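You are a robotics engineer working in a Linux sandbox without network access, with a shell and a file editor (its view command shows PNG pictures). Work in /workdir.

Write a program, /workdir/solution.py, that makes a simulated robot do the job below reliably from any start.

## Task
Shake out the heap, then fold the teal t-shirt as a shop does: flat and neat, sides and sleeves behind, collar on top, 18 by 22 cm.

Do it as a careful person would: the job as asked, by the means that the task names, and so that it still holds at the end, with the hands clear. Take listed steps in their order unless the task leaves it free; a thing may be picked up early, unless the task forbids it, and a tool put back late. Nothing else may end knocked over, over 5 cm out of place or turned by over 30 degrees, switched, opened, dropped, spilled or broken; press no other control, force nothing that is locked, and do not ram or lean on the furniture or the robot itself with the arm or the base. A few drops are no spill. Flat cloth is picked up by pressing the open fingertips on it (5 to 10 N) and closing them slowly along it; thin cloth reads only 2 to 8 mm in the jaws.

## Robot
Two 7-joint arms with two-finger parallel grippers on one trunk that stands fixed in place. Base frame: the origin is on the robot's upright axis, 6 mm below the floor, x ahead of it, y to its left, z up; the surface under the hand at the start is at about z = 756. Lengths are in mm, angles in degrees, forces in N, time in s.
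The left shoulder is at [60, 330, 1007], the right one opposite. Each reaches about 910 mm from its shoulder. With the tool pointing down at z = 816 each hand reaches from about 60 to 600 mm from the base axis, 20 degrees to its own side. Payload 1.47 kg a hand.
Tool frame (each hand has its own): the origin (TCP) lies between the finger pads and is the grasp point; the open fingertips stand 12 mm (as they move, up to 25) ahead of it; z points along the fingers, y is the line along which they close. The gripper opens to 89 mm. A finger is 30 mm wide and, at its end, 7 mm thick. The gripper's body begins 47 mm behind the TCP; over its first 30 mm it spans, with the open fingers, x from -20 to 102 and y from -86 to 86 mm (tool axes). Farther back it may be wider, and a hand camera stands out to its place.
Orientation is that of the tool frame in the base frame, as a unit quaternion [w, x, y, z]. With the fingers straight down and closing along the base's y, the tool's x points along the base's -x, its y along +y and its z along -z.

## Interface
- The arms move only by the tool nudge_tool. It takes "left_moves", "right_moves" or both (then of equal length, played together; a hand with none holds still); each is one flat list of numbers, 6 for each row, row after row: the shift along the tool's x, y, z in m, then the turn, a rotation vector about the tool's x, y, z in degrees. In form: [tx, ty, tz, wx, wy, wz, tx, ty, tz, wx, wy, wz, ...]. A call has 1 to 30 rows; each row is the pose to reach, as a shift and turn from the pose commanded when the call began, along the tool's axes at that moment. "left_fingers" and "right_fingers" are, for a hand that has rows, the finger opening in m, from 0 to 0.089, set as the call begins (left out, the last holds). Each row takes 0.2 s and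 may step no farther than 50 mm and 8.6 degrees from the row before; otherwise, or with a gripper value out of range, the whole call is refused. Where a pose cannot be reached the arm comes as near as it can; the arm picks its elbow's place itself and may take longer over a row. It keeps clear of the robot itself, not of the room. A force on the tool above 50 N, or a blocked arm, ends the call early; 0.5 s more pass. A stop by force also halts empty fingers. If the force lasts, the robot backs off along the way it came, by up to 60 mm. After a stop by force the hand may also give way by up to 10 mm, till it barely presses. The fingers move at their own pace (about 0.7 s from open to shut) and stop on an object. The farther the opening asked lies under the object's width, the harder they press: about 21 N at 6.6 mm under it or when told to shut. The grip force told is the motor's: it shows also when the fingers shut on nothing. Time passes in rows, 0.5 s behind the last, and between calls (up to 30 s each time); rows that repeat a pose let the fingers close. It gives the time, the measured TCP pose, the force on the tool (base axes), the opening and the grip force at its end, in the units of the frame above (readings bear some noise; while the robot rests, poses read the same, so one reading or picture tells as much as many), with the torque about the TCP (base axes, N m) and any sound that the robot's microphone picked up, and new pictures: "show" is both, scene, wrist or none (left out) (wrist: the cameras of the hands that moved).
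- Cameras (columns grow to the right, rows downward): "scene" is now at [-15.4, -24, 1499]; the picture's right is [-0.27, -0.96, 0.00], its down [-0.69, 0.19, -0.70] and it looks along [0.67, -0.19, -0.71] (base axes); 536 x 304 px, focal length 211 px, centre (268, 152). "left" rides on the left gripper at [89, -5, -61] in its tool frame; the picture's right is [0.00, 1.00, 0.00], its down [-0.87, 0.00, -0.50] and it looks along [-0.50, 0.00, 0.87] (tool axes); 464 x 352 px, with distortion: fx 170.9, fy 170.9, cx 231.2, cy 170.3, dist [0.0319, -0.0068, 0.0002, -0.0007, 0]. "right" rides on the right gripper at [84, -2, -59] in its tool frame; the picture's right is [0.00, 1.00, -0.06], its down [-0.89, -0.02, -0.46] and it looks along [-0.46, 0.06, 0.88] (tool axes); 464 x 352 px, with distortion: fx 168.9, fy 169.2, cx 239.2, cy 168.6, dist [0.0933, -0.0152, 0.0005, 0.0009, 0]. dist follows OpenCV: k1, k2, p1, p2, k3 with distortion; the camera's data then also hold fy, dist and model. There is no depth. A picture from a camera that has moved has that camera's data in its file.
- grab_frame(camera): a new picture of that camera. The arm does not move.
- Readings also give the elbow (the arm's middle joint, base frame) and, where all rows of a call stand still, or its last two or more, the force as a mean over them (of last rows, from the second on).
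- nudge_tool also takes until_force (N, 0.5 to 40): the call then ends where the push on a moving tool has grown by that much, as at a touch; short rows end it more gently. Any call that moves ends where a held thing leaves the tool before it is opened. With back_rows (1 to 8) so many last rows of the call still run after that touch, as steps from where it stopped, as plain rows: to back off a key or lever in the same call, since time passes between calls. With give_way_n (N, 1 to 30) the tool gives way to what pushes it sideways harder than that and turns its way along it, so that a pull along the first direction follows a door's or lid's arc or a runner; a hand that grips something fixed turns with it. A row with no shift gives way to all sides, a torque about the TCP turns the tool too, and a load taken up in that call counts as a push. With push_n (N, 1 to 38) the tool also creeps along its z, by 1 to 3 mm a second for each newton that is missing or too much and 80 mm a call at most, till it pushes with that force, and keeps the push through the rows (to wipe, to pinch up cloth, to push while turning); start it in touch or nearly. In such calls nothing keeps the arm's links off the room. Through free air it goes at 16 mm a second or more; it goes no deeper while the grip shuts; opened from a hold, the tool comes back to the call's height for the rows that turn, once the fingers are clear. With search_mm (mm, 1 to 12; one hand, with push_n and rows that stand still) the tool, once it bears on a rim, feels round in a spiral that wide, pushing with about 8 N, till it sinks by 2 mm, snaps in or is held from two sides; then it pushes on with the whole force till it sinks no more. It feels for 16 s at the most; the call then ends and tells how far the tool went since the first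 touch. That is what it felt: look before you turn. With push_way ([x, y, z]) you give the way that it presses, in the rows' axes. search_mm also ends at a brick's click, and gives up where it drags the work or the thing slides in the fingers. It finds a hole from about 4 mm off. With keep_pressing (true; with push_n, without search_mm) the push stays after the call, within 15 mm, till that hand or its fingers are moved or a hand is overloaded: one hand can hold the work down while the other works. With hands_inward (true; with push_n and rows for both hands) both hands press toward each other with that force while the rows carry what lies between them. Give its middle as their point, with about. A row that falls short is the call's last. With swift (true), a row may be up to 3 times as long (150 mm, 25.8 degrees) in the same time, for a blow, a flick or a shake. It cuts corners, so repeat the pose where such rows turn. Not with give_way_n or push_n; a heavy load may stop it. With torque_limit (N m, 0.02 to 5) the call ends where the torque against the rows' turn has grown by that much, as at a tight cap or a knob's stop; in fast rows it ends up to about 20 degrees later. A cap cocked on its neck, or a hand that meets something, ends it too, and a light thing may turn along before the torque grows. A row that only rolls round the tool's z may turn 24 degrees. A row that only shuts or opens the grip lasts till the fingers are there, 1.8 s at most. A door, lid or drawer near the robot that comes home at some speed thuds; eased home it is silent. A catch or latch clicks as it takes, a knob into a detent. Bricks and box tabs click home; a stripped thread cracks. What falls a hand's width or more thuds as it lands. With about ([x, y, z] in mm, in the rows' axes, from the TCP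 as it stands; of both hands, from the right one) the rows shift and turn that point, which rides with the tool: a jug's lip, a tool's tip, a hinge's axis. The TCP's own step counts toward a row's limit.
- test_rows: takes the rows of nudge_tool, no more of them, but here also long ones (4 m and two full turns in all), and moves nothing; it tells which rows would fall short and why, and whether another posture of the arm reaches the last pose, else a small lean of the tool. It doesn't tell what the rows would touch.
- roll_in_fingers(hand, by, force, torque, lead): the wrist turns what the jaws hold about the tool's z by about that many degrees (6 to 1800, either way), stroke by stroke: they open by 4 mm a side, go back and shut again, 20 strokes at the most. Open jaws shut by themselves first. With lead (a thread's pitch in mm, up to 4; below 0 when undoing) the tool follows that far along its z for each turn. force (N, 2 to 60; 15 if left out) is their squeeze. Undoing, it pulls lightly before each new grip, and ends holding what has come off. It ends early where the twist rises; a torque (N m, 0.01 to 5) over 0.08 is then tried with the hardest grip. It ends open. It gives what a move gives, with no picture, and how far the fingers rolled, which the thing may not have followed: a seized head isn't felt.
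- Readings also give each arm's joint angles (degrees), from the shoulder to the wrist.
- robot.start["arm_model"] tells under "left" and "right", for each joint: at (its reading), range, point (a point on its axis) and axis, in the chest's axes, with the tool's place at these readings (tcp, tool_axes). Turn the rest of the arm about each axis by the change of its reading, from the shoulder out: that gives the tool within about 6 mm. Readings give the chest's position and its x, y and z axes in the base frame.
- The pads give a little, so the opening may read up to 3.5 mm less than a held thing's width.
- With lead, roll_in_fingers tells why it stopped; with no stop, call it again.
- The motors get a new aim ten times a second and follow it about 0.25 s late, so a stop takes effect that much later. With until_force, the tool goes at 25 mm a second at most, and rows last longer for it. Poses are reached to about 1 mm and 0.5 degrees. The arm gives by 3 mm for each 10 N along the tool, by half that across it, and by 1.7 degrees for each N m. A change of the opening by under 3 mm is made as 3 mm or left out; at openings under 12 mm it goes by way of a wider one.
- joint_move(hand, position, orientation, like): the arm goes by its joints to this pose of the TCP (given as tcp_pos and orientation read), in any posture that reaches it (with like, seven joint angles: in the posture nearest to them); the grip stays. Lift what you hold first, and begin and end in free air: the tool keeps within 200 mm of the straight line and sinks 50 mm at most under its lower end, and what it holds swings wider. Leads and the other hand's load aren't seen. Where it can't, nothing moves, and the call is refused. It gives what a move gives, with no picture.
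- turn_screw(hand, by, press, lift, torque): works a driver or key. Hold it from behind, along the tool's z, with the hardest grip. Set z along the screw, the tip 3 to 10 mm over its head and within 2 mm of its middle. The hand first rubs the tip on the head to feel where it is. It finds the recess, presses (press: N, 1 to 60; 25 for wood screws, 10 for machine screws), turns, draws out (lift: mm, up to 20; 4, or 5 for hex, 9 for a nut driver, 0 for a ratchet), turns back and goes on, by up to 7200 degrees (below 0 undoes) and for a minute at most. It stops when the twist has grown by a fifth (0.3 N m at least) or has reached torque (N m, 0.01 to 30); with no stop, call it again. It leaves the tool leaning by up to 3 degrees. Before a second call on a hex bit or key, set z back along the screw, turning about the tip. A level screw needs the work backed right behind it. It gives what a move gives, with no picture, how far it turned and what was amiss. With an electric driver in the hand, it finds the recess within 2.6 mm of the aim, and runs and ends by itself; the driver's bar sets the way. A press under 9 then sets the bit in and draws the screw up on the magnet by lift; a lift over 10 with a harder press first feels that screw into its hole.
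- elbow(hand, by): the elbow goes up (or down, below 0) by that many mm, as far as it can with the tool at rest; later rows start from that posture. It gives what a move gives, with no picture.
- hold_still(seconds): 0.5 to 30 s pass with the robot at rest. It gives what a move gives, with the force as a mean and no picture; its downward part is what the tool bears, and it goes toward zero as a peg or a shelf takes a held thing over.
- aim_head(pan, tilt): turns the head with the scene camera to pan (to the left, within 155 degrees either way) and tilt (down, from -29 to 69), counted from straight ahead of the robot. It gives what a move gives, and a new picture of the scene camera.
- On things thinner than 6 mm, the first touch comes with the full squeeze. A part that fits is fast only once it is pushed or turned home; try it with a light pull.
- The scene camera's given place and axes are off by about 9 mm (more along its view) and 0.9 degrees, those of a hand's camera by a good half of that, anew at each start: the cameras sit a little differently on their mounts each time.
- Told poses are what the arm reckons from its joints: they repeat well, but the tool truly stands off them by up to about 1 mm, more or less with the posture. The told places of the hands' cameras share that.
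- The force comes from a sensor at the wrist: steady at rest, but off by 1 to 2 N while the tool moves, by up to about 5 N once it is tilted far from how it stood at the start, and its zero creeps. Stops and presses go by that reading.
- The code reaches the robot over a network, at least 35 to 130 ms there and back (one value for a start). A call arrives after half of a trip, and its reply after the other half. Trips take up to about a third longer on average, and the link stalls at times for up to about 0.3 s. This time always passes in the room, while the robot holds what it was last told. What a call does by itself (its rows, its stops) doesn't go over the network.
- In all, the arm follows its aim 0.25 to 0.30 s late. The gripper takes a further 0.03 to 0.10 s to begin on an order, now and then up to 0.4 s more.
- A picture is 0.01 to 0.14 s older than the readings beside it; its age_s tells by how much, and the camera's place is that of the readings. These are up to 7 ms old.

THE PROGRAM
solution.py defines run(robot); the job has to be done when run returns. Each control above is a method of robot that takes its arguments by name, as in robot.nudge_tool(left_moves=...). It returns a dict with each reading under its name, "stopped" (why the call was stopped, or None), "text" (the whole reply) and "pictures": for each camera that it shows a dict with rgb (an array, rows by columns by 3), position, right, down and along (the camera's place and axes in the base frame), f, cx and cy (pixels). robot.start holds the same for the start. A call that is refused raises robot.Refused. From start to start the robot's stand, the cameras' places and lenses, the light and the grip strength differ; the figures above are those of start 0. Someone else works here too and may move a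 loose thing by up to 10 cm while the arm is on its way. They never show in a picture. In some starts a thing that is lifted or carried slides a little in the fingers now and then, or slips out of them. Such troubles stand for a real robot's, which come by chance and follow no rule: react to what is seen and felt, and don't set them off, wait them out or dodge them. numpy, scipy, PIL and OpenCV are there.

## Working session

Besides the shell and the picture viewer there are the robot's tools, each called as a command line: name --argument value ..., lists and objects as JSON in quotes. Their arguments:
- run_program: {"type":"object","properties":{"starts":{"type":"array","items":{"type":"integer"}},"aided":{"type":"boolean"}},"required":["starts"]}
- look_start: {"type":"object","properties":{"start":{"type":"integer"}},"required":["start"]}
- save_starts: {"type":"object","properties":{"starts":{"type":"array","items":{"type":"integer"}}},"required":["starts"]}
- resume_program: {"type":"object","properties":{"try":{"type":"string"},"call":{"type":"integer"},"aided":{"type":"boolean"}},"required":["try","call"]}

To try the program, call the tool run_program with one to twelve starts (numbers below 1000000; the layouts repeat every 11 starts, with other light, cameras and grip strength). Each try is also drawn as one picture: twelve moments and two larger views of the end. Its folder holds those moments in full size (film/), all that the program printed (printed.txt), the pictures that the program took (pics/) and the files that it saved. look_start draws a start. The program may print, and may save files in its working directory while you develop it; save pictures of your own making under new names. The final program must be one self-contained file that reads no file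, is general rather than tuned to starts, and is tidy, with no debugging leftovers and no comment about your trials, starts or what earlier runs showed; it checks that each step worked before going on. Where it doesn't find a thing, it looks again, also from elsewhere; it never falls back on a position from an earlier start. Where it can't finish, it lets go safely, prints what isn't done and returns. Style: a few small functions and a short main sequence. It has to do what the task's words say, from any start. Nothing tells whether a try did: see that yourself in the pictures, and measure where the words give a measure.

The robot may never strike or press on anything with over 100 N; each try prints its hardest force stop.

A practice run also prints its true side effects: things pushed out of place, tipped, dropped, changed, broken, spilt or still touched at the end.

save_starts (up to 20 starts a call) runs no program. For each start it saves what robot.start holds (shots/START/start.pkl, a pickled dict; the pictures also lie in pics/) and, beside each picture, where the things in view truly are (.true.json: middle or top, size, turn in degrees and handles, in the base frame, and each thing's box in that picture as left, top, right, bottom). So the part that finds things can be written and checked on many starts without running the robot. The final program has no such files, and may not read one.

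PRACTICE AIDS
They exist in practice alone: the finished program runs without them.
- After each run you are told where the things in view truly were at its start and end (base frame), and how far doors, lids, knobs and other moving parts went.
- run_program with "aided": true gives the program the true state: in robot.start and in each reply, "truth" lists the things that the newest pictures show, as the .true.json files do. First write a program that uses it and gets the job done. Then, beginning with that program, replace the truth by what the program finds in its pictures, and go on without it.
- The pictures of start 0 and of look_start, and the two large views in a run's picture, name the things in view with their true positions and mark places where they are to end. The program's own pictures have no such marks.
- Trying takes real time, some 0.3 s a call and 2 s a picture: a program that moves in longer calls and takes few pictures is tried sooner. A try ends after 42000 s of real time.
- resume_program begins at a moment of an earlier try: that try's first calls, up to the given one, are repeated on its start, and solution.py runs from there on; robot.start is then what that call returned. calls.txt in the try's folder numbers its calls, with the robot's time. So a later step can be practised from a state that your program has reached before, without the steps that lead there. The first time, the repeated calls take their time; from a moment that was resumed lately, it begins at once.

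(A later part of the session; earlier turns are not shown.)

View /workdir/dev/m.png

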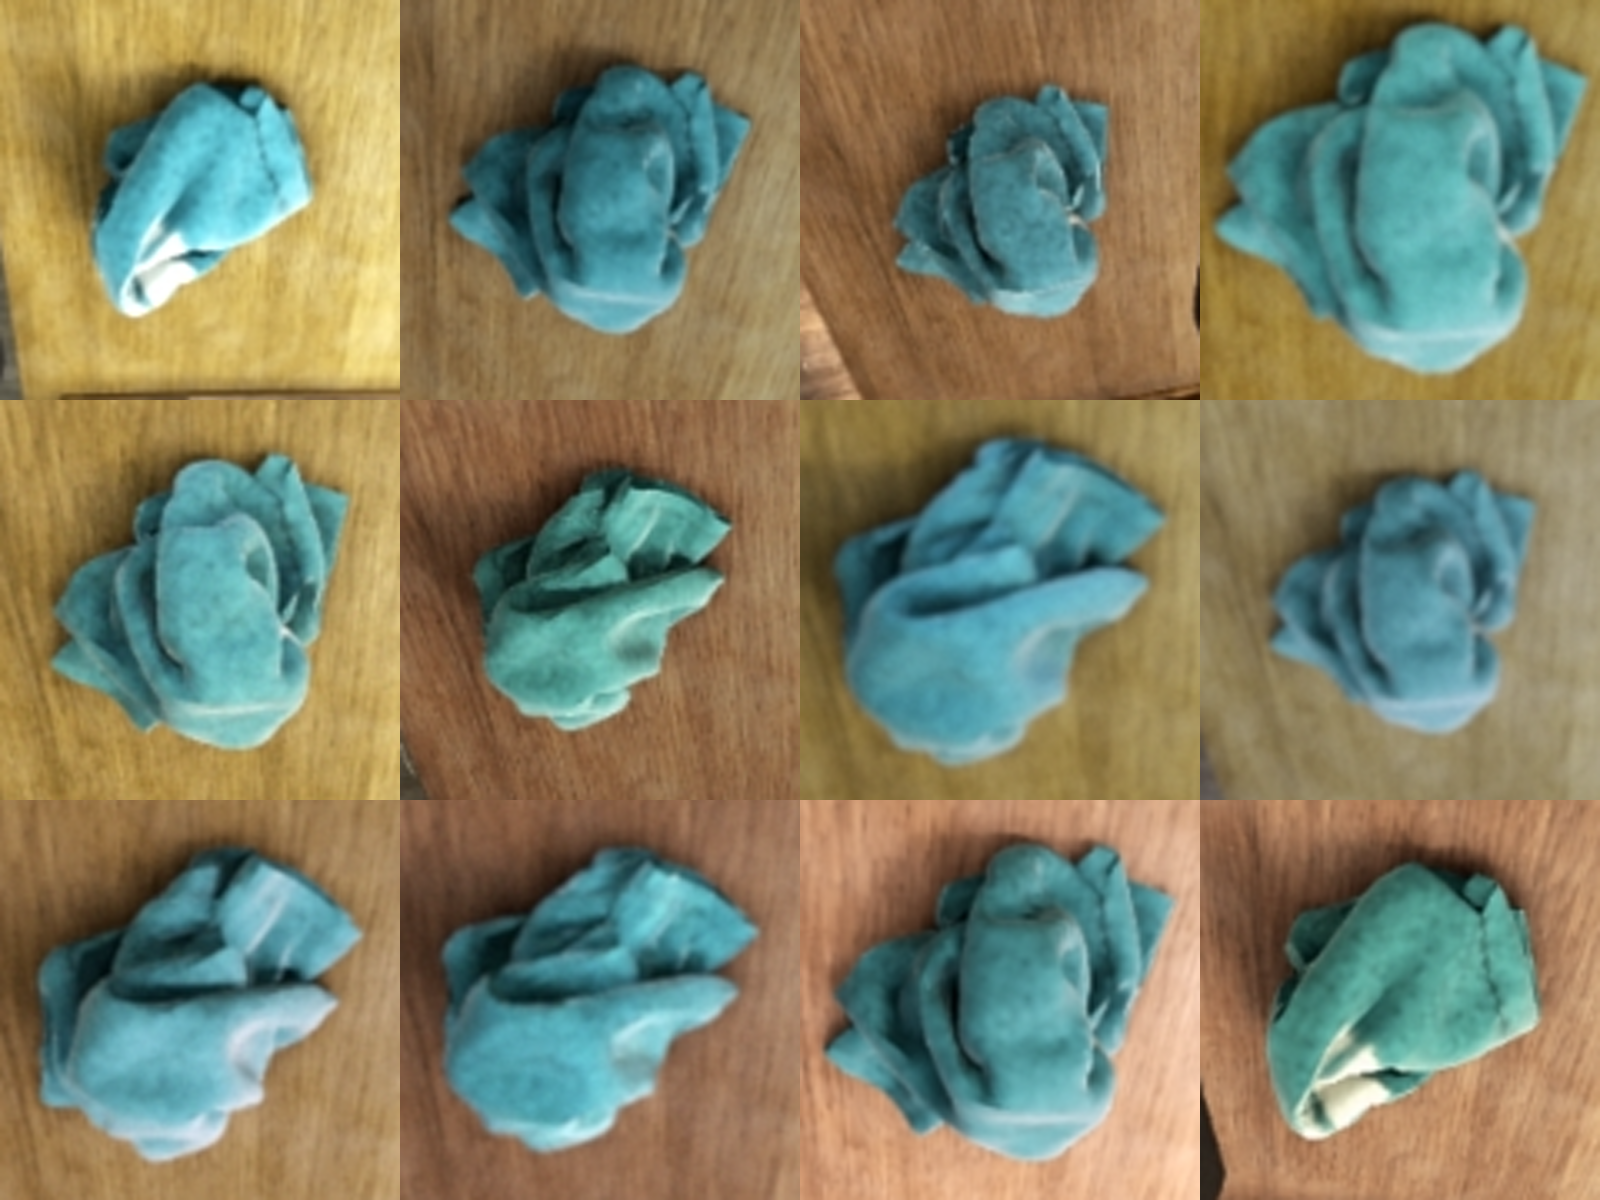

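```bash
cd /workdir; cat > dev/cam.py <<'EOF'
import numpy as np, cv2, json
def load(path):
    d=json.load(open(path+'.json'))
    d={k:(np.array(v) if isinstance(v,list) else v) for k,v in d.items()}
    d['rgb']=cv2.imread(path+'.png')[:,:,::-1].copy()
    return d
def project(pic, pts):
    pts=np.asarray(pts,float)
    d=pts-pic['position']
    z=d@pic['along']; 
    zz=np.where(z>1,z,1)
    x=d@pic['right']/zz; y=d@pic['down']/zz
    r2=x*x+y*y
    ok=(z>1)&(r2<3.5)
    if pic.get('dist') is not None:
        k1,k2,p1,p2,k3=pic['dist']
        g=1+k1*r2+k2*r2**2+k3*r2**3
        x,y=x*g+2*p1*x*y+p2*(r2+2*x*x), y*g+p1*(r2+2*y*y)+2*p2*x*y
    u=pic['cx']+pic['f']*x; v=pic['cy']+pic.get('fy',pic['f'])*y
    return np.stack([np.where(ok,u,-1e4),np.where(ok,v,-1e4)],-1)
def topview(pic,z,x0=150,x1=1050,y0=-600,y1=600,s=2.0):
    xs=np.arange(x1,x0,-s); ys=np.arange(y1,y0,-s)
    X,Y=np.meshgrid(xs,ys,indexing='ij')
    uv=project(pic,np.stack([X,Y,np.full_like(X,z)],-1)).astype(np.float32)
    return cv2.remap(pic['rgb'],uv[...,0],uv[...,1],cv2.INTER_CUBIC)
def grid(im,x0=150,x1=1050,y0=-600,y1=600,s=2.0,step=100):
    im=np.ascontiguousarray(im)
    for x in range(int(np.ceil(x0/step)*step),x1,step):
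        for y in range(int(np.ceil(y0/step)*step),y1,step):
            cv2.drawMarker(im,(int((y1-y)/s),int((x1-x)/s)),(255,0,0),cv2.MARKER_CROSS,5)
        cv2.putText(im,str(x),(2,int((x1-x)/s)+4),0,0.35,(255,255,255))
    for y in range(int(np.ceil(y0/step)*step),y1,step):
        cv2.putText(im,str(y),(int((y1-y)/s)-12,10),0,0.35,(255,255,255))
    return im
EOF
python3 -c "
import sys; sys.path.insert(0,'dev')
from cam import *
ims=[]
for i in [0,1,2,5,7,9,10,8,6]:
    z=json.load(open(f'shots/{i}/pics/000_scene.true.json'))['things'][0]['own_corners'][0][2]-1
    ims.append(grid(topview(load(f'shots/{i}/pics/000_scene'),z,100,1200,-650,650,2.5),100,1200,-650,650,2.5))
m=np.vstack([np.hstack(ims[i:i+3]) for i in range(0,9,3)])
cv2.imwrite('dev/m.png',m[:,:,::-1])
"
```

```text
(no output)
```

View /workdir/dev/m.png

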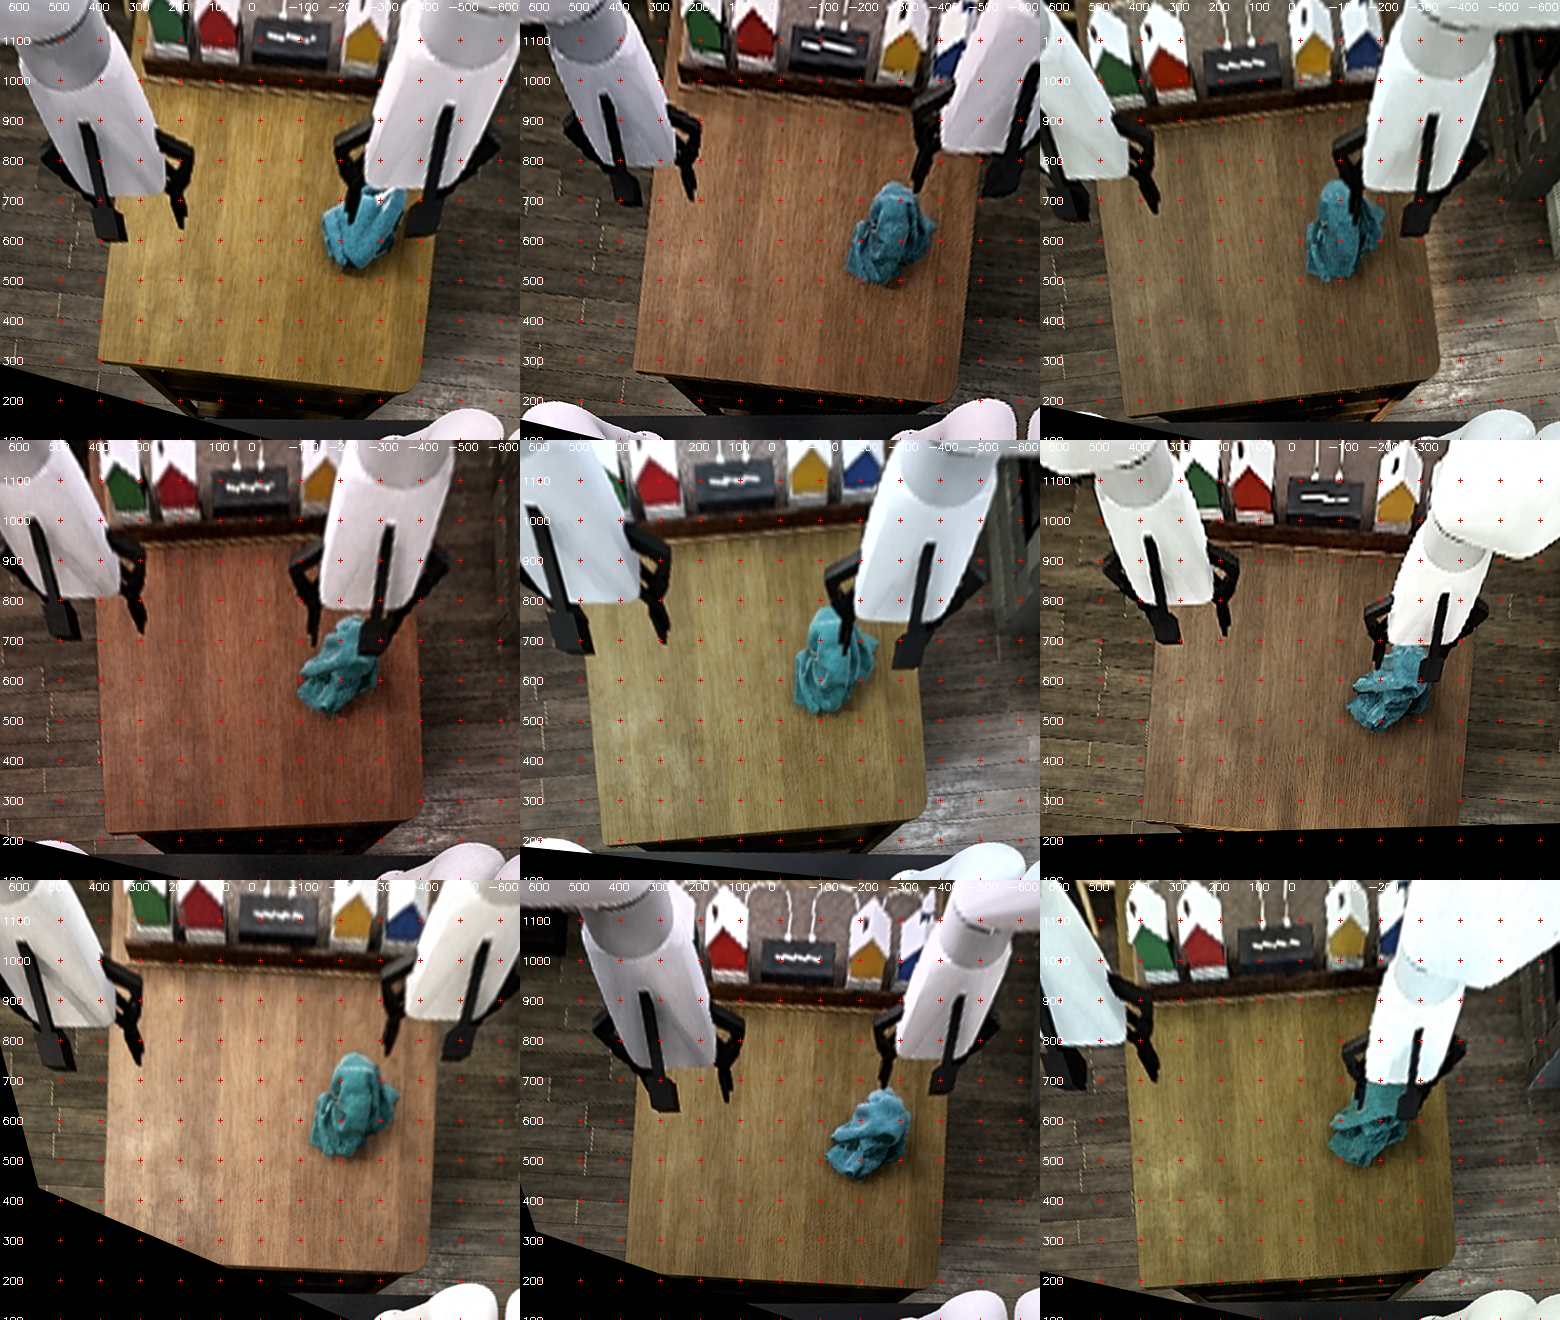

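```bash
cd /workdir
cat > dev/base.py <<'EOF'
import numpy as np
import cv2
from scipy.spatial.transform import Rotation, Slerp

HANDS = ("left", "right")
SIDE = {"left": 1.0, "right": -1.0}
UP = np.array([0.0, 0.0, 1.0])


def unit(v):
    v = np.asarray(v, float)
    return v / (np.linalg.norm(v) + 1e-12)


def frame(along, camera_side):
    z = unit(along)
    x = unit(np.asarray(camera_side, float) - z * np.dot(camera_side, z))
    return Rotation.from_matrix(np.column_stack([x, np.cross(z, x), z]))


def down(yaw=0.0, lean=0.0):
    """Fingers down; yaw turns about the vertical, lean tips the fingers away from the camera side."""
    return Rotation.from_euler("z", yaw, degrees=True) * Rotation.from_euler("y", 180 - lean, degrees=True)


class Arms:
    def __init__(self, robot):
        self.robot = robot
        self.state = robot.start

    def call(self, name, **kw):
        self.state = getattr(self.robot, name)(**kw)
        if self.state.get("stopped"):
            print("stopped:", self.state["stopped"])
        return self.state

    def pos(self, hand):
        return np.array(self.state[hand + "_tcp_pos"], float)

    def rot(self, hand):
        w, x, y, z = self.state[hand + "_orientation"]
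        return Rotation.from_quat([x, y, z, w])

    def width(self, hand):
        return self.state[hand + "_width"]

    def rows(self, hand, poses):
        p0, back = self.pos(hand), self.rot(hand).inv()
        out = []
        for p, r in poses:
            out += list(back.apply(np.asarray(p) - p0) / 1000) + list((back * r).as_rotvec(degrees=True))
        return [round(float(v), 5) for v in out]

    def play(self, paths, fingers=None, **kw):
        n = len(next(iter(paths.values())))
        for i in range(0, n, 30):
            args = {h + "_moves": self.rows(h, path[i:i + 30]) for h, path in paths.items()}
            for h, w in (fingers or {}).items():
                args[h + "_fingers"] = w / 1000
            self.call("nudge_tool", **args, **kw)
            if self.state.get("stopped"):
                break
        return self.state

    def move(self, step=44.0, turn=7.8, fingers=None, hold=0, via=None, opts=None, **goals):
        """Straight moves; each goal is (pos, rot) or a list of them."""
        goals = {h: (g if isinstance(g, list) else [g]) for h, g in goals.items()}
        last = {h: (self.pos(h), self.rot(h)) for h in goals}
        paths = {h: [] for h in goals}
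        for k in range(max(map(len, goals.values()))):
            nxt = {}
            for h, g in goals.items():
                p, r = g[min(k, len(g) - 1)]
                nxt[h] = (last[h][0] if p is None else np.asarray(p, float), last[h][1] if r is None else r)
            n = max(max(np.linalg.norm(nxt[h][0] - last[h][0]) / step,
                        np.degrees((last[h][1].inv() * nxt[h][1]).magnitude()) / turn) for h in goals)
            n = max(1, int(np.ceil(n)))
            for h in goals:
                (p0, r0), (p1, r1) = last[h], nxt[h]
                w = (r0.inv() * r1).as_rotvec()
                paths[h] += [(p0 + (p1 - p0) * i / n, r0 * Rotation.from_rotvec(w * i / n)) for i in range(1, n + 1)]
            last = nxt
        for h in goals:
            paths[h] += [last[h]] * hold
        self.play(paths, fingers, **(opts or {}))
        for h in goals:
            e = np.linalg.norm(self.pos(h) - last[h][0]); a = np.degrees((self.rot(h).inv() * last[h][1]).magnitude())
            if e > 6 or a > 3:
                print("short", h, round(e), round(a), self.state[h + "_joint angles"])
        return self.state

    def grip(self, hand, width, rows=1, **kw):
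        return self.call("nudge_tool", **{hand + "_moves": [0.0] * 6 * rows, hand + "_fingers": width / 1000}, **kw)

    def picture(self, camera):
        return self.robot.grab_frame(camera=camera)["pictures"][camera]

    def say(self, tag):
        s = self.state
        print(tag, "t", s["clock"], *[f"| {h[0]} {s[h+'_tcp_pos']} w {s[h+'_width']} F {s[h+'_wrist_force']}" for h in HANDS])
EOF
cat > dev/e1.py <<'EOF'
import time
def run(robot):
    a = Arms(robot)
    t0=time.time()
    print(robot.start['truth'])
    T=robot.start['truth']
    T=T[0] if isinstance(T,list) else T['things'][0]
    c=np.array(T['centre']); 
    a.move(right=([c[0],c[1],950],down()), left=([350,300,1100],down()))
    a.say('above'); print(time.time()-t0)
    a.picture('right')
    a.move(right=([c[0],c[1],800],down()))
    a.say('down')
    r=a.grip('right',0,5); print(r['text'])
    a.move(right=[([c[0],c[1],1000],down()),([550,-100,1250],down(45,45)),([550,0,1350],down(90,80))], hold=3)
    a.say('up'); print(time.time()-t0)
    print(a.state['text'])
    r=a.call('aim_head',pan=0,tilt=35); print(r.get('truth'))
    a.move(left=([450,330,1100],down(-70,60)))
    a.picture('left'); a.picture('right')
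    a.say('look'); print(time.time()-t0)
    print(a.state['text'])
EOF
cat dev/base.py dev/e1.py > solution.py
```

```text
(no output)
```

run_program --starts '[1]' --aided true

```text
start 1: the program ran to its end; ended at 16 s after 9 calls; force stops 0; side effects: ski tee is still touched; picture: runs/002_start1/film.png
truly, at the start (base frame, mm): teal t-shirt middle [576.0, -271.0, 787.0], its own corners (two of the hem, then the upper outer ends) [[495.0, -270.0, 755.0], [567.0, -265.0, 755.0], [610.0, -376.0, 755.0], [528.0, -190.0, 755.0]], the middle of its top edge [659.0, -303.0, 757.0], 20% lying open
truly, at the end (base frame, mm): teal t-shirt middle [569.0, -19.0, 1271.0], its own corners (two of the hem, then the upper outer ends) [[569.0, -34.0, 1149.0], [580.0, -15.0, 1237.0], [649.0, -7.0, 1268.0], [554.0, 48.0, 1125.0]], the middle of its top edge [630.0, 36.0, 1296.0], 11% lying open
-0.7]
143.35006952285767
clock: 11.9
left_tcp_pos: [350.0, 300.2, 1099.8]
left_orientation: [0.0, 0.0, 1.0, 0.0]
left_wrist_force: [0.0, 0.3, -0.2]
left_ft_torque: [-0.05, -0.01, 0.0]
left_width: 88.7
left_finger_force: 0.1
left_joint angles: [43.6, -40.8, -24.1, 126.2, -15.5, 92.0, -155.7]
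left_elbow: [-37.9, 452.8, 1259.9]
right_tcp_pos: [550.8, -47.9, 1301.9]
right_orientation: [0.418, -0.464, 0.714, 0.317]
right_wrist_force: [1.2, 0.3, -0.7]
right_ft_torque: [-0.04, 0.09, 0.01]
right_width: 14.5
right_finger_force: 24.2
right_joint angles: [157.6, -91.8, -29.0, 93.7, -88.6, 87.7, -175.0]
right_elbow: [341.9, -419.0, 1044.0]
right hand out of reach, approached as far as the arm can: row 19 (row 19: joint 7 at its end (1 is at the shoulder); short by 15.0 mm and 6.0 degrees)
right joints allow a turn about the tool's z of: [350.0, 0.0]
chest position: [0.1, 0.1, 1007.1]
chest axes: [[1.0, 0.0, 0.0], [0.0, 1.0, 0.0], [0.0, 0.0, 1.0]]
head pan, tilt: [-13.7, 49.8]
[{'name': 'teal t-shirt', 'centre': [568.0, -19.0, 1271.0], 'corners': [[525.0, 56.0, 1131.0], [525.0, -76.0, 1264.0], [651.0, -27.0, 1302.0], [653.0, 25.0, 1280.0]], 'top_z': 1359.0, 'own_corners': [[570.0, -34.0, 1149.0], [580.0, -15.0, 1237.0], [649.0, -7.0, 1268.0], [552.0, 46.0, 1125.0]], 'lies_open': 0.1, 'neck': [630.0, 36.0, 1297.0]}]
short left 26 23 [100.1, -115.9, -35.7, 133.6, -63.7, 100.1, -175.2]
look t 15.8 | l [424.9, 321.7, 1100.7] w 88.7 F [0.1, 2.6, -1.9] | r [551.3, -48.2, 1301.7] w 14.5 F [1.1, 0.3, -0.8]
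211.5336856842041
clock: 15.8
left_tcp_pos: [424.9, 321.7, 1100.7]
left_orientation: [0.322, 0.388, 0.834, -0.225]
left_wrist_force: [0.1, 2.6, -1.9]
left_ft_torque: [-0.45, -0.05, -0.2]
left_width: 88.7
left_finger_force: 0.0
left_joint angles: [100.1, -115.9, -35.7, 133.6, -63.7, 100.1, -175.2]
left_elbow: [139.9, 603.0, 917.9]
left hand out of reach, approached as far as the arm can: row 10 (row 10: joint 2, 7 at its end (1 is at the shoulder); short by 9.0 mm and 8.0 degrees)
right_tcp_pos: [551.3, -48.2, 1301.7]
right_orientation: [0.416, -0.467, 0.713, 0.318]
right_wrist_force: [1.1, 0.3, -0.8]
right_ft_torque: [-0.01, 0.08, 0.0]
right_width: 14.5
right_finger_force: 24.1
right_joint angles: [157.6, -91.8, -29.0, 93.4, -88.4, 87.8, -175.4]
right_elbow: [341.9, -419.0, 1044.0]
left joints allow a turn about the tool's z of: [0.0, -360.0]
chest position: [0.1, 0.1, 1007.1]
chest axes: [[1.0, -0.0001, 0.0], [0.0001, 1.0, 0.0], [0.0, 0.0, 1.0]]
head pan, tilt: [0.0, 34.9]
```

```bash
cd /workdir; ls -R runs | head -60; cat runs/002_start1/calls.txt | cut -c1-200; head -8 runs/002_start1/printed.txt | cut -c1-300; grep -n "^up" -A1 runs/002_start1/printed.txt
```

```text
runs:
002_start1

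runs/002_start1:
calls.txt
film
film.png
pics
printed.txt
solution.py

runs/002_start1/film:
00_0s.png
01_0s.png
02_7s.png
03_7s.png
04_7s.png
05_12s.png
06_12s.png
07_13s.png
08_13s.png
09_13s.png
10_16s.png
11_16s.png

runs/002_start1/pics:
000_left.json
000_left.png
000_right.json
000_right.png
000_scene.json
000_scene.png
002_right.json
002_right.png
008_scene.json
008_scene.png
010_left.json
010_left.png
011_right.json
011_right.png
1 1.8 s nudge_tool
2 1.9 s grab_frame
3 3.3 s nudge_tool
4 6.7 s nudge_tool
5 11.9 s nudge_tool
6 13.1 s aim_head
7 15.8 s nudge_tool
8 15.9 s grab_frame
9 16.0 s grab_frame
[{'name': 'teal t-shirt', 'centre': [576.0, -271.0, 787.0], 'corners': [[479.0, -213.0, 755.0], [608.0, -391.0, 757.0], [672.0, -328.0, 777.0], [515.0, -166.0, 758.0]], 'top_z': 869.0, 'own_corners': [[495.0, -270.0, 755.0], [567.0, -265.0, 755.0], [610.0, -376.0, 755.0], [528.0, -190.0, 755.0]], 'l
above t 1.8 | l [349.7, 300.7, 1099.8] w 88.7 F [-0.5, -0.2, -0.2] | r [576.2, -270.8, 949.6] w 88.7 F [0.6, 0.3, 0.2]
1.062025785446167
down t 3.3 | l [349.9, 300.3, 1099.8] w 88.7 F [-0.4, -0.3, -0.1] | r [576.4, -270.2, 800.8] w 88.7 F [0.1, 0.4, 0.9]
clock: 6.7
left_tcp_pos: [349.9, 300.3, 1099.8]
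left_orientation: [0.0, 0.0, 1.0, 0.0]
left_wrist_force: [-0.3, -0.3, -0.1]
29:up t 11.9 | l [350.0, 300.2, 1099.8] w 88.7 F [0.0, 0.3, -0.2] | r [550.8, -47.9, 1301.9] w 14.5 F [1.2, 0.3, -0.7]
30-143.35006952285767
```

View /workdir/runs/002_start1/film.png

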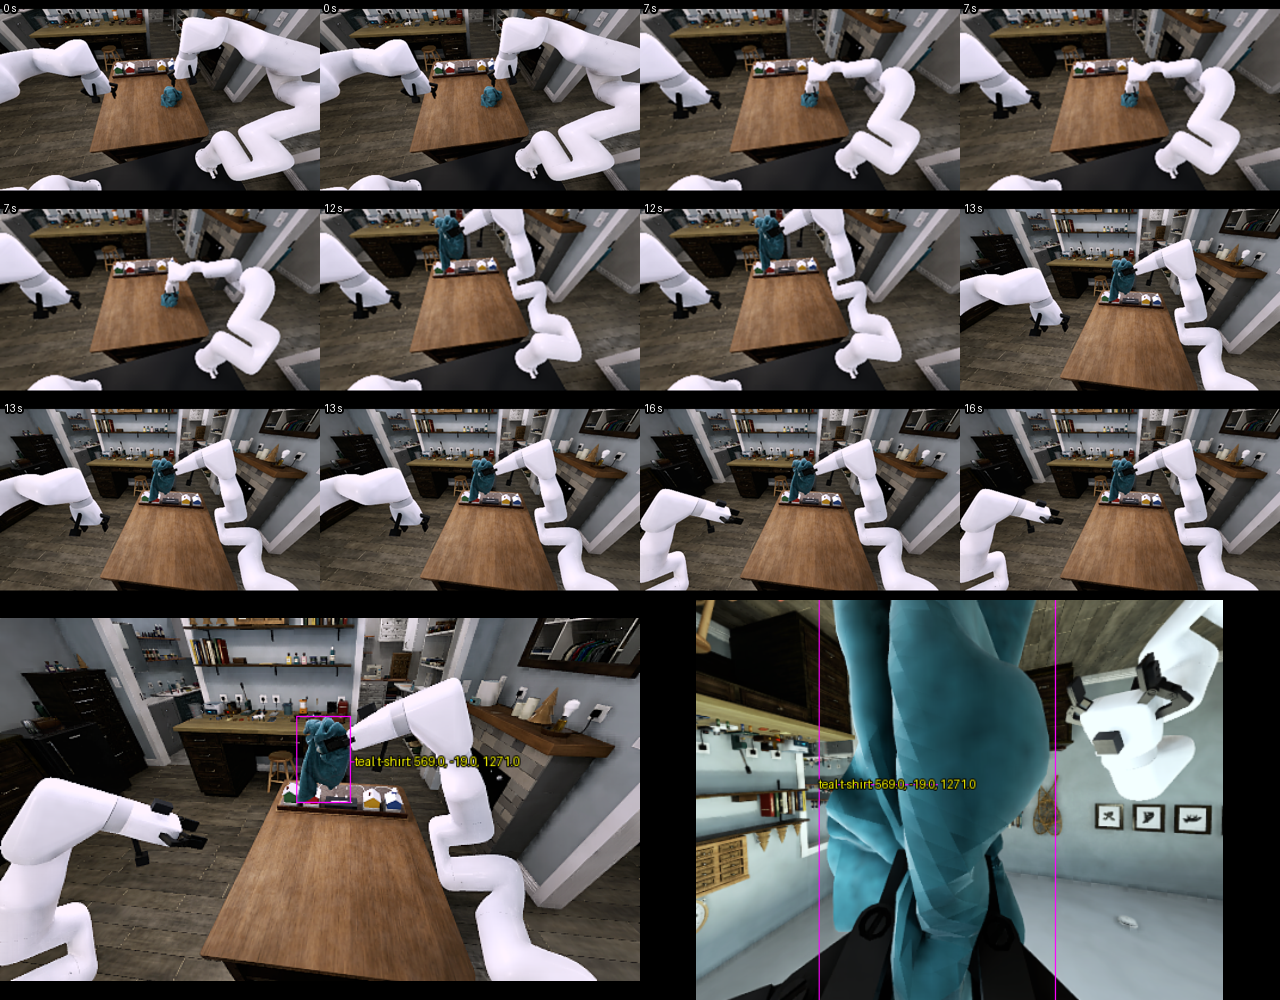

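```bash
cd /workdir
which gcc cc g++ clang tcc rustc go; python3 --version; ls $(python3 -c "import numpy,os;print(os.path.dirname(os.path.dirname(numpy.__file__)))"); lscpu | grep -E "Model name|Flags" | cut -c1-400
python3 -c "
import sys; sys.path.insert(0,'dev')
from cam import *
for i in range(20):
  out=[]
  for c in ['scene','left','right']:
    p=load(f'shots/{i}/pics/000_{c}'); t=json.load(open(f'shots/{i}/pics/000_{c}.true.json'))['things']
    if not t: continue
    im=cv2.GaussianBlur(p['rgb'],(3,3),0).astype(float)
    u,v=project(p,t[0]['centre']).astype(int); 
    s=np.median(im[max(v-6,0):v+6,max(u-6,0):u+6].reshape(-1,3),0)
    u,v=project(p,[450,0,755]).astype(int)
    w=np.median(im[max(v-6,0):v+6,max(u-6,0):u+6].reshape(-1,3),0)
    out.append(f'{s.astype(int)} {w.astype(int)}')
  print(i,' | '.join(out))
"
```

```text
Python 3.13.15
OpenGL
PIL
__pycache__
absl
absl_py-2.2.2.dist-info
etils
etils-1.12.0.dist-info
fsspec
fsspec-2024.12.0.dist-info
glfw
glfw-2.10.0.dist-info
importlib_resources
importlib_resources-6.4.4.dist-info
mujoco
mujoco-3.10.0.dist-info
mujoco.libs
numpy
numpy-2.3.5.dist-info
numpy.libs
pillow-12.3.0.dist-info
pillow.libs
pyopengl-3.1.10.dist-info
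scipy
scipy-1.16.1.dist-info
scipy.libs
typing_extensions-4.15.0.dist-info
typing_extensions.py
zipp
zipp-3.21.0.dist-info
0 [ 57 117 136] [157 125  69] | [104 191 212] [212 171  86] | [ 79 175 189] [227 207 132]
1 [43 83 97] [134  95  66] | [45 83 83] [145 118  72] | [ 66 142 154] [161 142  99]
2 [ 44  92 102] [100  80  54] | [50 85 86] [122  90  66] | [ 74 135 143] [164 129  88]
3 [ 65 119 128] [130 102  51] | [ 76 136 127] [184 163  71] | [ 86 170 171] [168 148  85]
4 [ 64 125 128] [140 112  59] | [ 96 161 175] [189 169 106] | [ 99 177 180] [201 174 108]
5 [ 56  99 104] [129  79  58] | [ 93 158 168] [161 117  78] | [ 67 132 123] [162 130  93]
6 [ 63 126 125] [119 102  56] | [ 99 172 169] [178 147  82] | [ 72 133 152] [181 165 112]
7 [ 61 127 135] [135 117  74] | [ 79 149 164] [176 157 106] | [ 82 143 157] [166 156 124]
8 [ 74 135 155] [127 104  67] | [114 204 198] [179 161  96] | [110 182 195] [176 144 100]
9 [ 67 120 132] [121  96  70] | [ 92 163 169] [145 108  74] | [ 71 137 145] [168 130 101]
10 [ 62 120 122] [187 148 112] | [ 73 145 146] [227 200 150] | [ 83 155 160] [225 180 144]
11 [ 55 127 129] [146 113  83] | [129 140 105] [191 132  96] | [ 56 118 107] [198 155 115]
12 [ 43 100  98] [131  93  62] | [ 74 136 135] [167 133  87] | [ 78 144 149] [193 147 105]
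13 [ 45 111 131] [134  85  57] | [ 73 136 142] [166 117  83] | [ 91 170 175] [177 140 111]
14 [38 90 91] [143 102  67] | [ 70 137 143] [168 133  90] | [ 60 141 136] [188 155 115]
15 [ 78 153 144] [209 165 128] | [ 84 164 156] [215 191 148] | [ 82 174 156] [254 219 170]
16 [ 55 101 106] [145 113  69] | [113 180 190] [202 168 121] | [ 90 179 202] [238 213 165]
17 [ 52 101 103] [115  66  49] | [ 90 175 170] [170 106  74] | [ 79 153 153] [176 114  89]
18 [ 67 118 136] [163 126  95] | [ 74 151 156] [200 167 112] | [104 176 203] [235 183 149]
19 [27 77 75] [135 108  79] | [ 74 138 141] [185 136 111] | [ 87 151 158] [218 168 146]which: no gcc in (/usr/local/sbin:/usr/local/bin:/usr/sbin:/usr/bin:/sbin:/bin)
which: no cc in (/usr/local/sbin:/usr/local/bin:/usr/sbin:/usr/bin:/sbin:/bin)
which: no g++ in (/usr/local/sbin:/usr/local/bin:/usr/sbin:/usr/bin:/sbin:/bin)
which: no clang in (/usr/local/sbin:/usr/local/bin:/usr/sbin:/usr/bin:/sbin:/bin)
which: no tcc in (/usr/local/sbin:/usr/local/bin:/usr/sbin:/usr/bin:/sbin:/bin)
which: no rustc in (/usr/local/sbin:/usr/local/bin:/usr/sbin:/usr/bin:/sbin:/bin)
which: no go in (/usr/local/sbin:/usr/local/bin:/usr/sbin:/usr/bin:/sbin:/bin)
bash: lscpu: command not found
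```

```bash
cd /workdir; cat > dev/base.py <<'EOF'
import numpy as np
import cv2
from scipy import ndimage, optimize
from scipy.spatial.transform import Rotation

HANDS = ("left", "right")
SIDE = {"left": 1.0, "right": -1.0}
OTHER = {"left": "right", "right": "left"}
SHOULDER = {h: np.array([60.0, 330.0 * SIDE[h], 1007.0]) for h in HANDS}
OPEN = 89.0


def unit(v):
    v = np.asarray(v, float)
    return v / (np.linalg.norm(v) + 1e-12)


def bearing(v):
    return float(np.degrees(np.arctan2(v[1], v[0])))


def toward(angle):
    return np.array([np.cos(np.radians(angle)), np.sin(np.radians(angle))])


def wrap(angle, period=360.0):
    return (angle + period / 2) % period - period / 2


def azimuth(hand, xy):
    return bearing(np.asarray(xy[:2]) - SHOULDER[hand][:2])


def rotation(pose):
    """A pose is x, y, z, the heading of the camera's side, and the lean of the fingers toward x and y."""
    lean = Rotation.from_rotvec([pose[5], -pose[4], 0.0], degrees=True)
    return lean * Rotation.from_euler("xz", [180.0, pose[3]], degrees=True)


def reach_lean(hand, xyz, limit=625.0):
    """The least outward lean of the fingers that brings this point within the arm's reach."""
    d = np.asarray(xyz[:3], float) - SHOULDER[hand]
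    for lean in range(0, 90, 2):
        c, s = toward(lean)
        if np.hypot(np.hypot(d[0], d[1]) - 247 * s - 76 * c, d[2] + 247 * c - 76 * s) <= limit:
            break
    return float(lean)


def place(hand, xy, z, heading=None, lean=0.0):
    out = azimuth(hand, xy)
    lean = max(lean, reach_lean(hand, [xy[0], xy[1], z]))
    return np.array([xy[0], xy[1], z, out if heading is None else heading, *(lean * toward(out))])


def jaw_heading(hand, xy, closing):
    """The heading nearest to the arm's own direction at which the fingers close along this bearing."""
    out = azimuth(hand, xy)
    return out + wrap(closing + 90 - out, 180.0)


class Arms:
    def __init__(self, robot):
        self.robot = robot
        self.state = robot.start

    def call(self, name, **kw):
        self.state = getattr(self.robot, name)(**kw)
        if self.state.get("stopped"):
            print("stopped:", self.state["stopped"])
        for line in self.state["text"].split("\n"):
            if ":" not in line[:24] and "joints allow" not in line:
                print("   >>", line[:220])
        return self.state

    def pos(self, hand):
        return np.array(self.state[hand + "_tcp_pos"], float)

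    def rot(self, hand):
        w, x, y, z = self.state[hand + "_orientation"]
        return Rotation.from_quat([x, y, z, w])

    def pose(self, hand):
        p, r = self.pos(hand), self.rot(hand)
        z = r.apply([0, 0, 1])
        lean = np.degrees(np.arccos(np.clip(-z[2], -1, 1))) * unit(z[:2])
        x = Rotation.from_rotvec([-lean[1], lean[0], 0.0], degrees=True).apply(r.apply([1, 0, 0]))
        guess = azimuth(hand, p) + SIDE[hand] * self.state[hand + "_joint angles"][6]
        return np.array([*p, guess + wrap(bearing(x) - guess), *lean])

    def width(self, hand):
        return self.state[hand + "_width"]

    def force(self, hand):
        return np.array(self.state[hand + "_wrist_force"], float)

    def rows(self, hand, poses):
        p0, back = self.pos(hand), self.rot(hand).inv()
        rows = [[*back.apply(p[:3] - p0) / 1000, *(back * rotation(p)).as_rotvec(degrees=True)] for p in poses]
        return [round(float(v), 5) for row in rows for v in row]

    def play(self, paths, fingers=None, **options):
        for i in range(0, len(next(iter(paths.values()))), 30):
            moves = {h + "_moves": self.rows(h, path[i:i + 30]) for h, path in paths.items()}
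            moves.update({h + "_fingers": w / 1000 for h, w in (fingers or {}).items()})
            self.call("nudge_tool", **moves, **options)
            if self.state.get("stopped"):
                break

    def move(self, goals, step=45.0, fingers=None, rest=0, **options):
        """Takes each hand through its list of poses; the hands keep in time, leg by leg."""
        goals = {h: np.atleast_2d(np.array(g, float)) for h, g in goals.items()}
        swift = step > 48
        turn = 8.0 if not swift else min(24.0, step / 4.5)
        paths = {h: [self.pose(h)] for h in goals}
        for k in range(max(map(len, goals.values()))):
            legs = {h: g[min(k, len(g) - 1)] - paths[h][-1] for h, g in goals.items()}
            n = max(max(np.linalg.norm(d[:3]) / step, (abs(d[3]) + np.linalg.norm(d[4:])) / turn)
                    for d in legs.values())
            n = max(1, int(np.ceil(n)))
            for h, d in legs.items():
                paths[h] += [paths[h][-1] + d * (i + 1) / n for i in range(n)]
        if swift:
            options["swift"] = True
        self.play({h: p[1:] + [p[-1]] * rest for h, p in paths.items()}, fingers, **options)
        for h in goals:
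            e = self.pose(h) - paths[h][-1]
            if not options.get("until_force") and (np.linalg.norm(e[:3]) > 6 or np.linalg.norm(e[3:]) > 3):
                print("short", h, e.round(), self.state[h + "_joint angles"])

    def grip(self, widths, rows=1, **options):
        self.call("nudge_tool", **{h + "_moves": [0.0] * 6 * rows for h in widths},
                  **{h + "_fingers": w / 1000 for h, w in widths.items()}, **options)

    def picture(self, camera):
        return self.robot.grab_frame(camera=camera)["pictures"][camera]

    def say(self, tag):
        import time
        s = self.state
        if not hasattr(self, "t0"):
            self.t0 = time.time()
        print(f"{tag:10s} t {s['clock']} real {time.time()-self.t0:.0f}", *[f"| {h[0]} {self.pose(h).round().astype(int).tolist()} w {s[h+'_width']} F {s[h+'_wrist_force']} el {s[h+'_elbow'][2]:.0f}" for h in HANDS])
        if s.get("truth"):
            t = s["truth"][0]
            print("      truth", [[int(v) for v in c] for c in t["own_corners"]], [int(v) for v in t["neck"]], t["lies_open"], t["top_z"])


CELL = 2.0
GRID_X, GRID_Y = np.meshgrid(np.arange(150.0, 1000.0, CELL), np.arange(-550.0, 550.0, CELL), indexing="ij")


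def project(pic, points):
    d = np.asarray(points, float) - pic["position"]
    depth = np.maximum(d @ pic["along"], 1.0)
    x, y = d @ pic["right"] / depth, d @ pic["down"] / depth
    r2 = x * x + y * y
    if pic.get("dist") is not None:
        k1, k2, p1, p2, k3 = pic["dist"]
        g = 1 + k1 * r2 + k2 * r2 ** 2 + k3 * r2 ** 3
        x, y = x * g + 2 * p1 * x * y + p2 * (r2 + 2 * x * x), y * g + p1 * (r2 + 2 * y * y) + 2 * p2 * x * y
    uv = np.stack([pic["cx"] + pic["f"] * x, pic["cy"] + pic.get("fy", pic["f"]) * y], -1)
    return np.where((r2 < 3.5)[..., None], uv, -1e4).astype(np.float32)


def from_above(pic, z):
    uv = project(pic, np.stack([GRID_X, GRID_Y, np.full_like(GRID_X, z)], -1))
    return cv2.remap(np.ascontiguousarray(pic["rgb"]), uv[..., 0], uv[..., 1], cv2.INTER_LINEAR)


def tealness(rgb):
    r, g, b = np.moveaxis(rgb.astype(np.float32), -1, 0)
    return ((g + b) / 2 - r) / ((g + b) / 2 + r + 20)


def biggest(mask):
    labels, n = ndimage.label(mask)
    if n == 0:
        return mask
    return labels == 1 + np.argmax(np.bincount(labels.ravel())[1:])


def cloth_mask(pic, z):
    m = ndimage.binary_opening(tealness(from_above(pic, z)) > 0.12, iterations=2)
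    return ndimage.binary_fill_holes(biggest(m))


def points(mask):
    return np.stack([GRID_X[mask], GRID_Y[mask]], -1)
EOF
cat > dev/e2.py <<'EOF'
def park(hand, z=1080):
    return place(hand, [400, 420 * SIDE[hand]], z)

def look_pose(hand, xy, z):
    p = place(hand, xy, z)
    return p

def hang_and_lay(a, hand, tz):
    s = SIDE[hand]
    p = a.pose(hand)
    up = place(hand, p[:2], tz + 220, p[3])
    top = place(hand, [520, -s * 60], tz + 640, lean=70)
    a.move({hand: [up, top], OTHER[hand]: [park(OTHER[hand])]}, step=110)
    low = top - [0, 0, 130, 0, 0, 0]
    a.move({hand: [low, top, top, low, top, top]}, step=140)
    a.picture("scene"); a.say("hang")
    end = place(hand, [470, s * 310], tz + 40, lean=0)
    end[3] = -s * 70
    mid = place(hand, [520, -s * 200], tz + 560)
    a.move({hand: [mid, end]}, step=90)
    a.say("laid")

def pinch_tail(a, hand, tz):
    s = SIDE[hand]
    held = a.pos(OTHER[hand])[:2]
    P = points(cloth_mask(a.picture("scene"), tz + 10))
    d = np.linalg.norm(P - held, axis=1)
    tip = P[np.argmax(d)]
    way = unit(tip - held)
    print("tip by head", tip, d.max())
    head = jaw_heading(hand, tip, bearing(way) + 90)
    a.move({hand: place(hand, tip + way * 10, tz + 200, head)}, step=110, fingers={hand: OPEN})
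    P = points(cloth_mask(a.picture(hand), tz + 8))
    d = np.linalg.norm(P - held, axis=1)
    tip = P[np.argmax(d)]
    at = P[d > d.max() - 40].mean(0) if False else P[(d > d.max() - 30) & (np.linalg.norm(P - tip, axis=1) < 50)].mean(0)
    print("tip by hand", tip, d.max(), at)
    a.move({hand: [place(hand, at, tz + 60, head)]}, step=110, fingers={hand: 70})
    a.move({hand: [place(hand, at, tz + 21, head)]}, step=40)
    a.say("over")
    a.grip({hand: 0}, rows=1, push_n=5)
    a.say("pinched")
    a.picture(hand)

def run(robot):
    a = Arms(robot)
    a.say("start")
    T = robot.start['truth'][0]
    c = np.array(T['centre'])
    a.move({"left": place("left", [450, 200], 810), "right": place("right", c[:2], 980)}, step=110)
    a.say("ready")
    for w in (89, 60, 30, 0):
        a.move({"left": place("left", [450, 200], 795)}, fingers={"left": w}, rest=3)
        a.move({"left": place("left", [450, 200], 745)}, until_force=3)
        a.say("touch %d" % w)
        if w == 89:
            tz = a.pos("left")[2] - 12
    a.move({"left": [place("left", [450, 200], 850), park("left")]}, step=110, fingers={"left": OPEN})
    a.call("aim_head", pan=0, tilt=45)
    a.move({"right": place("right", c[:2], T['top_z'] - 45)}, step=45, fingers={"right": 60})
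    a.grip({"right": 0})
    a.say("heap")
    hand = "right"
    for k in range(2):
        hang_and_lay(a, hand, tz)
        pinch_tail(a, OTHER[hand], tz)
        if k == 0:
            p = a.pose(hand)
            a.move({hand: [p, p, p + [0, SIDE[hand] * 20, 80, 0, 0, 0]]}, fingers={hand: OPEN})
        hand = OTHER[hand]
    a.picture("scene")
EOF
cat dev/base.py dev/e2.py > solution.py
```

```text
(no output)
```

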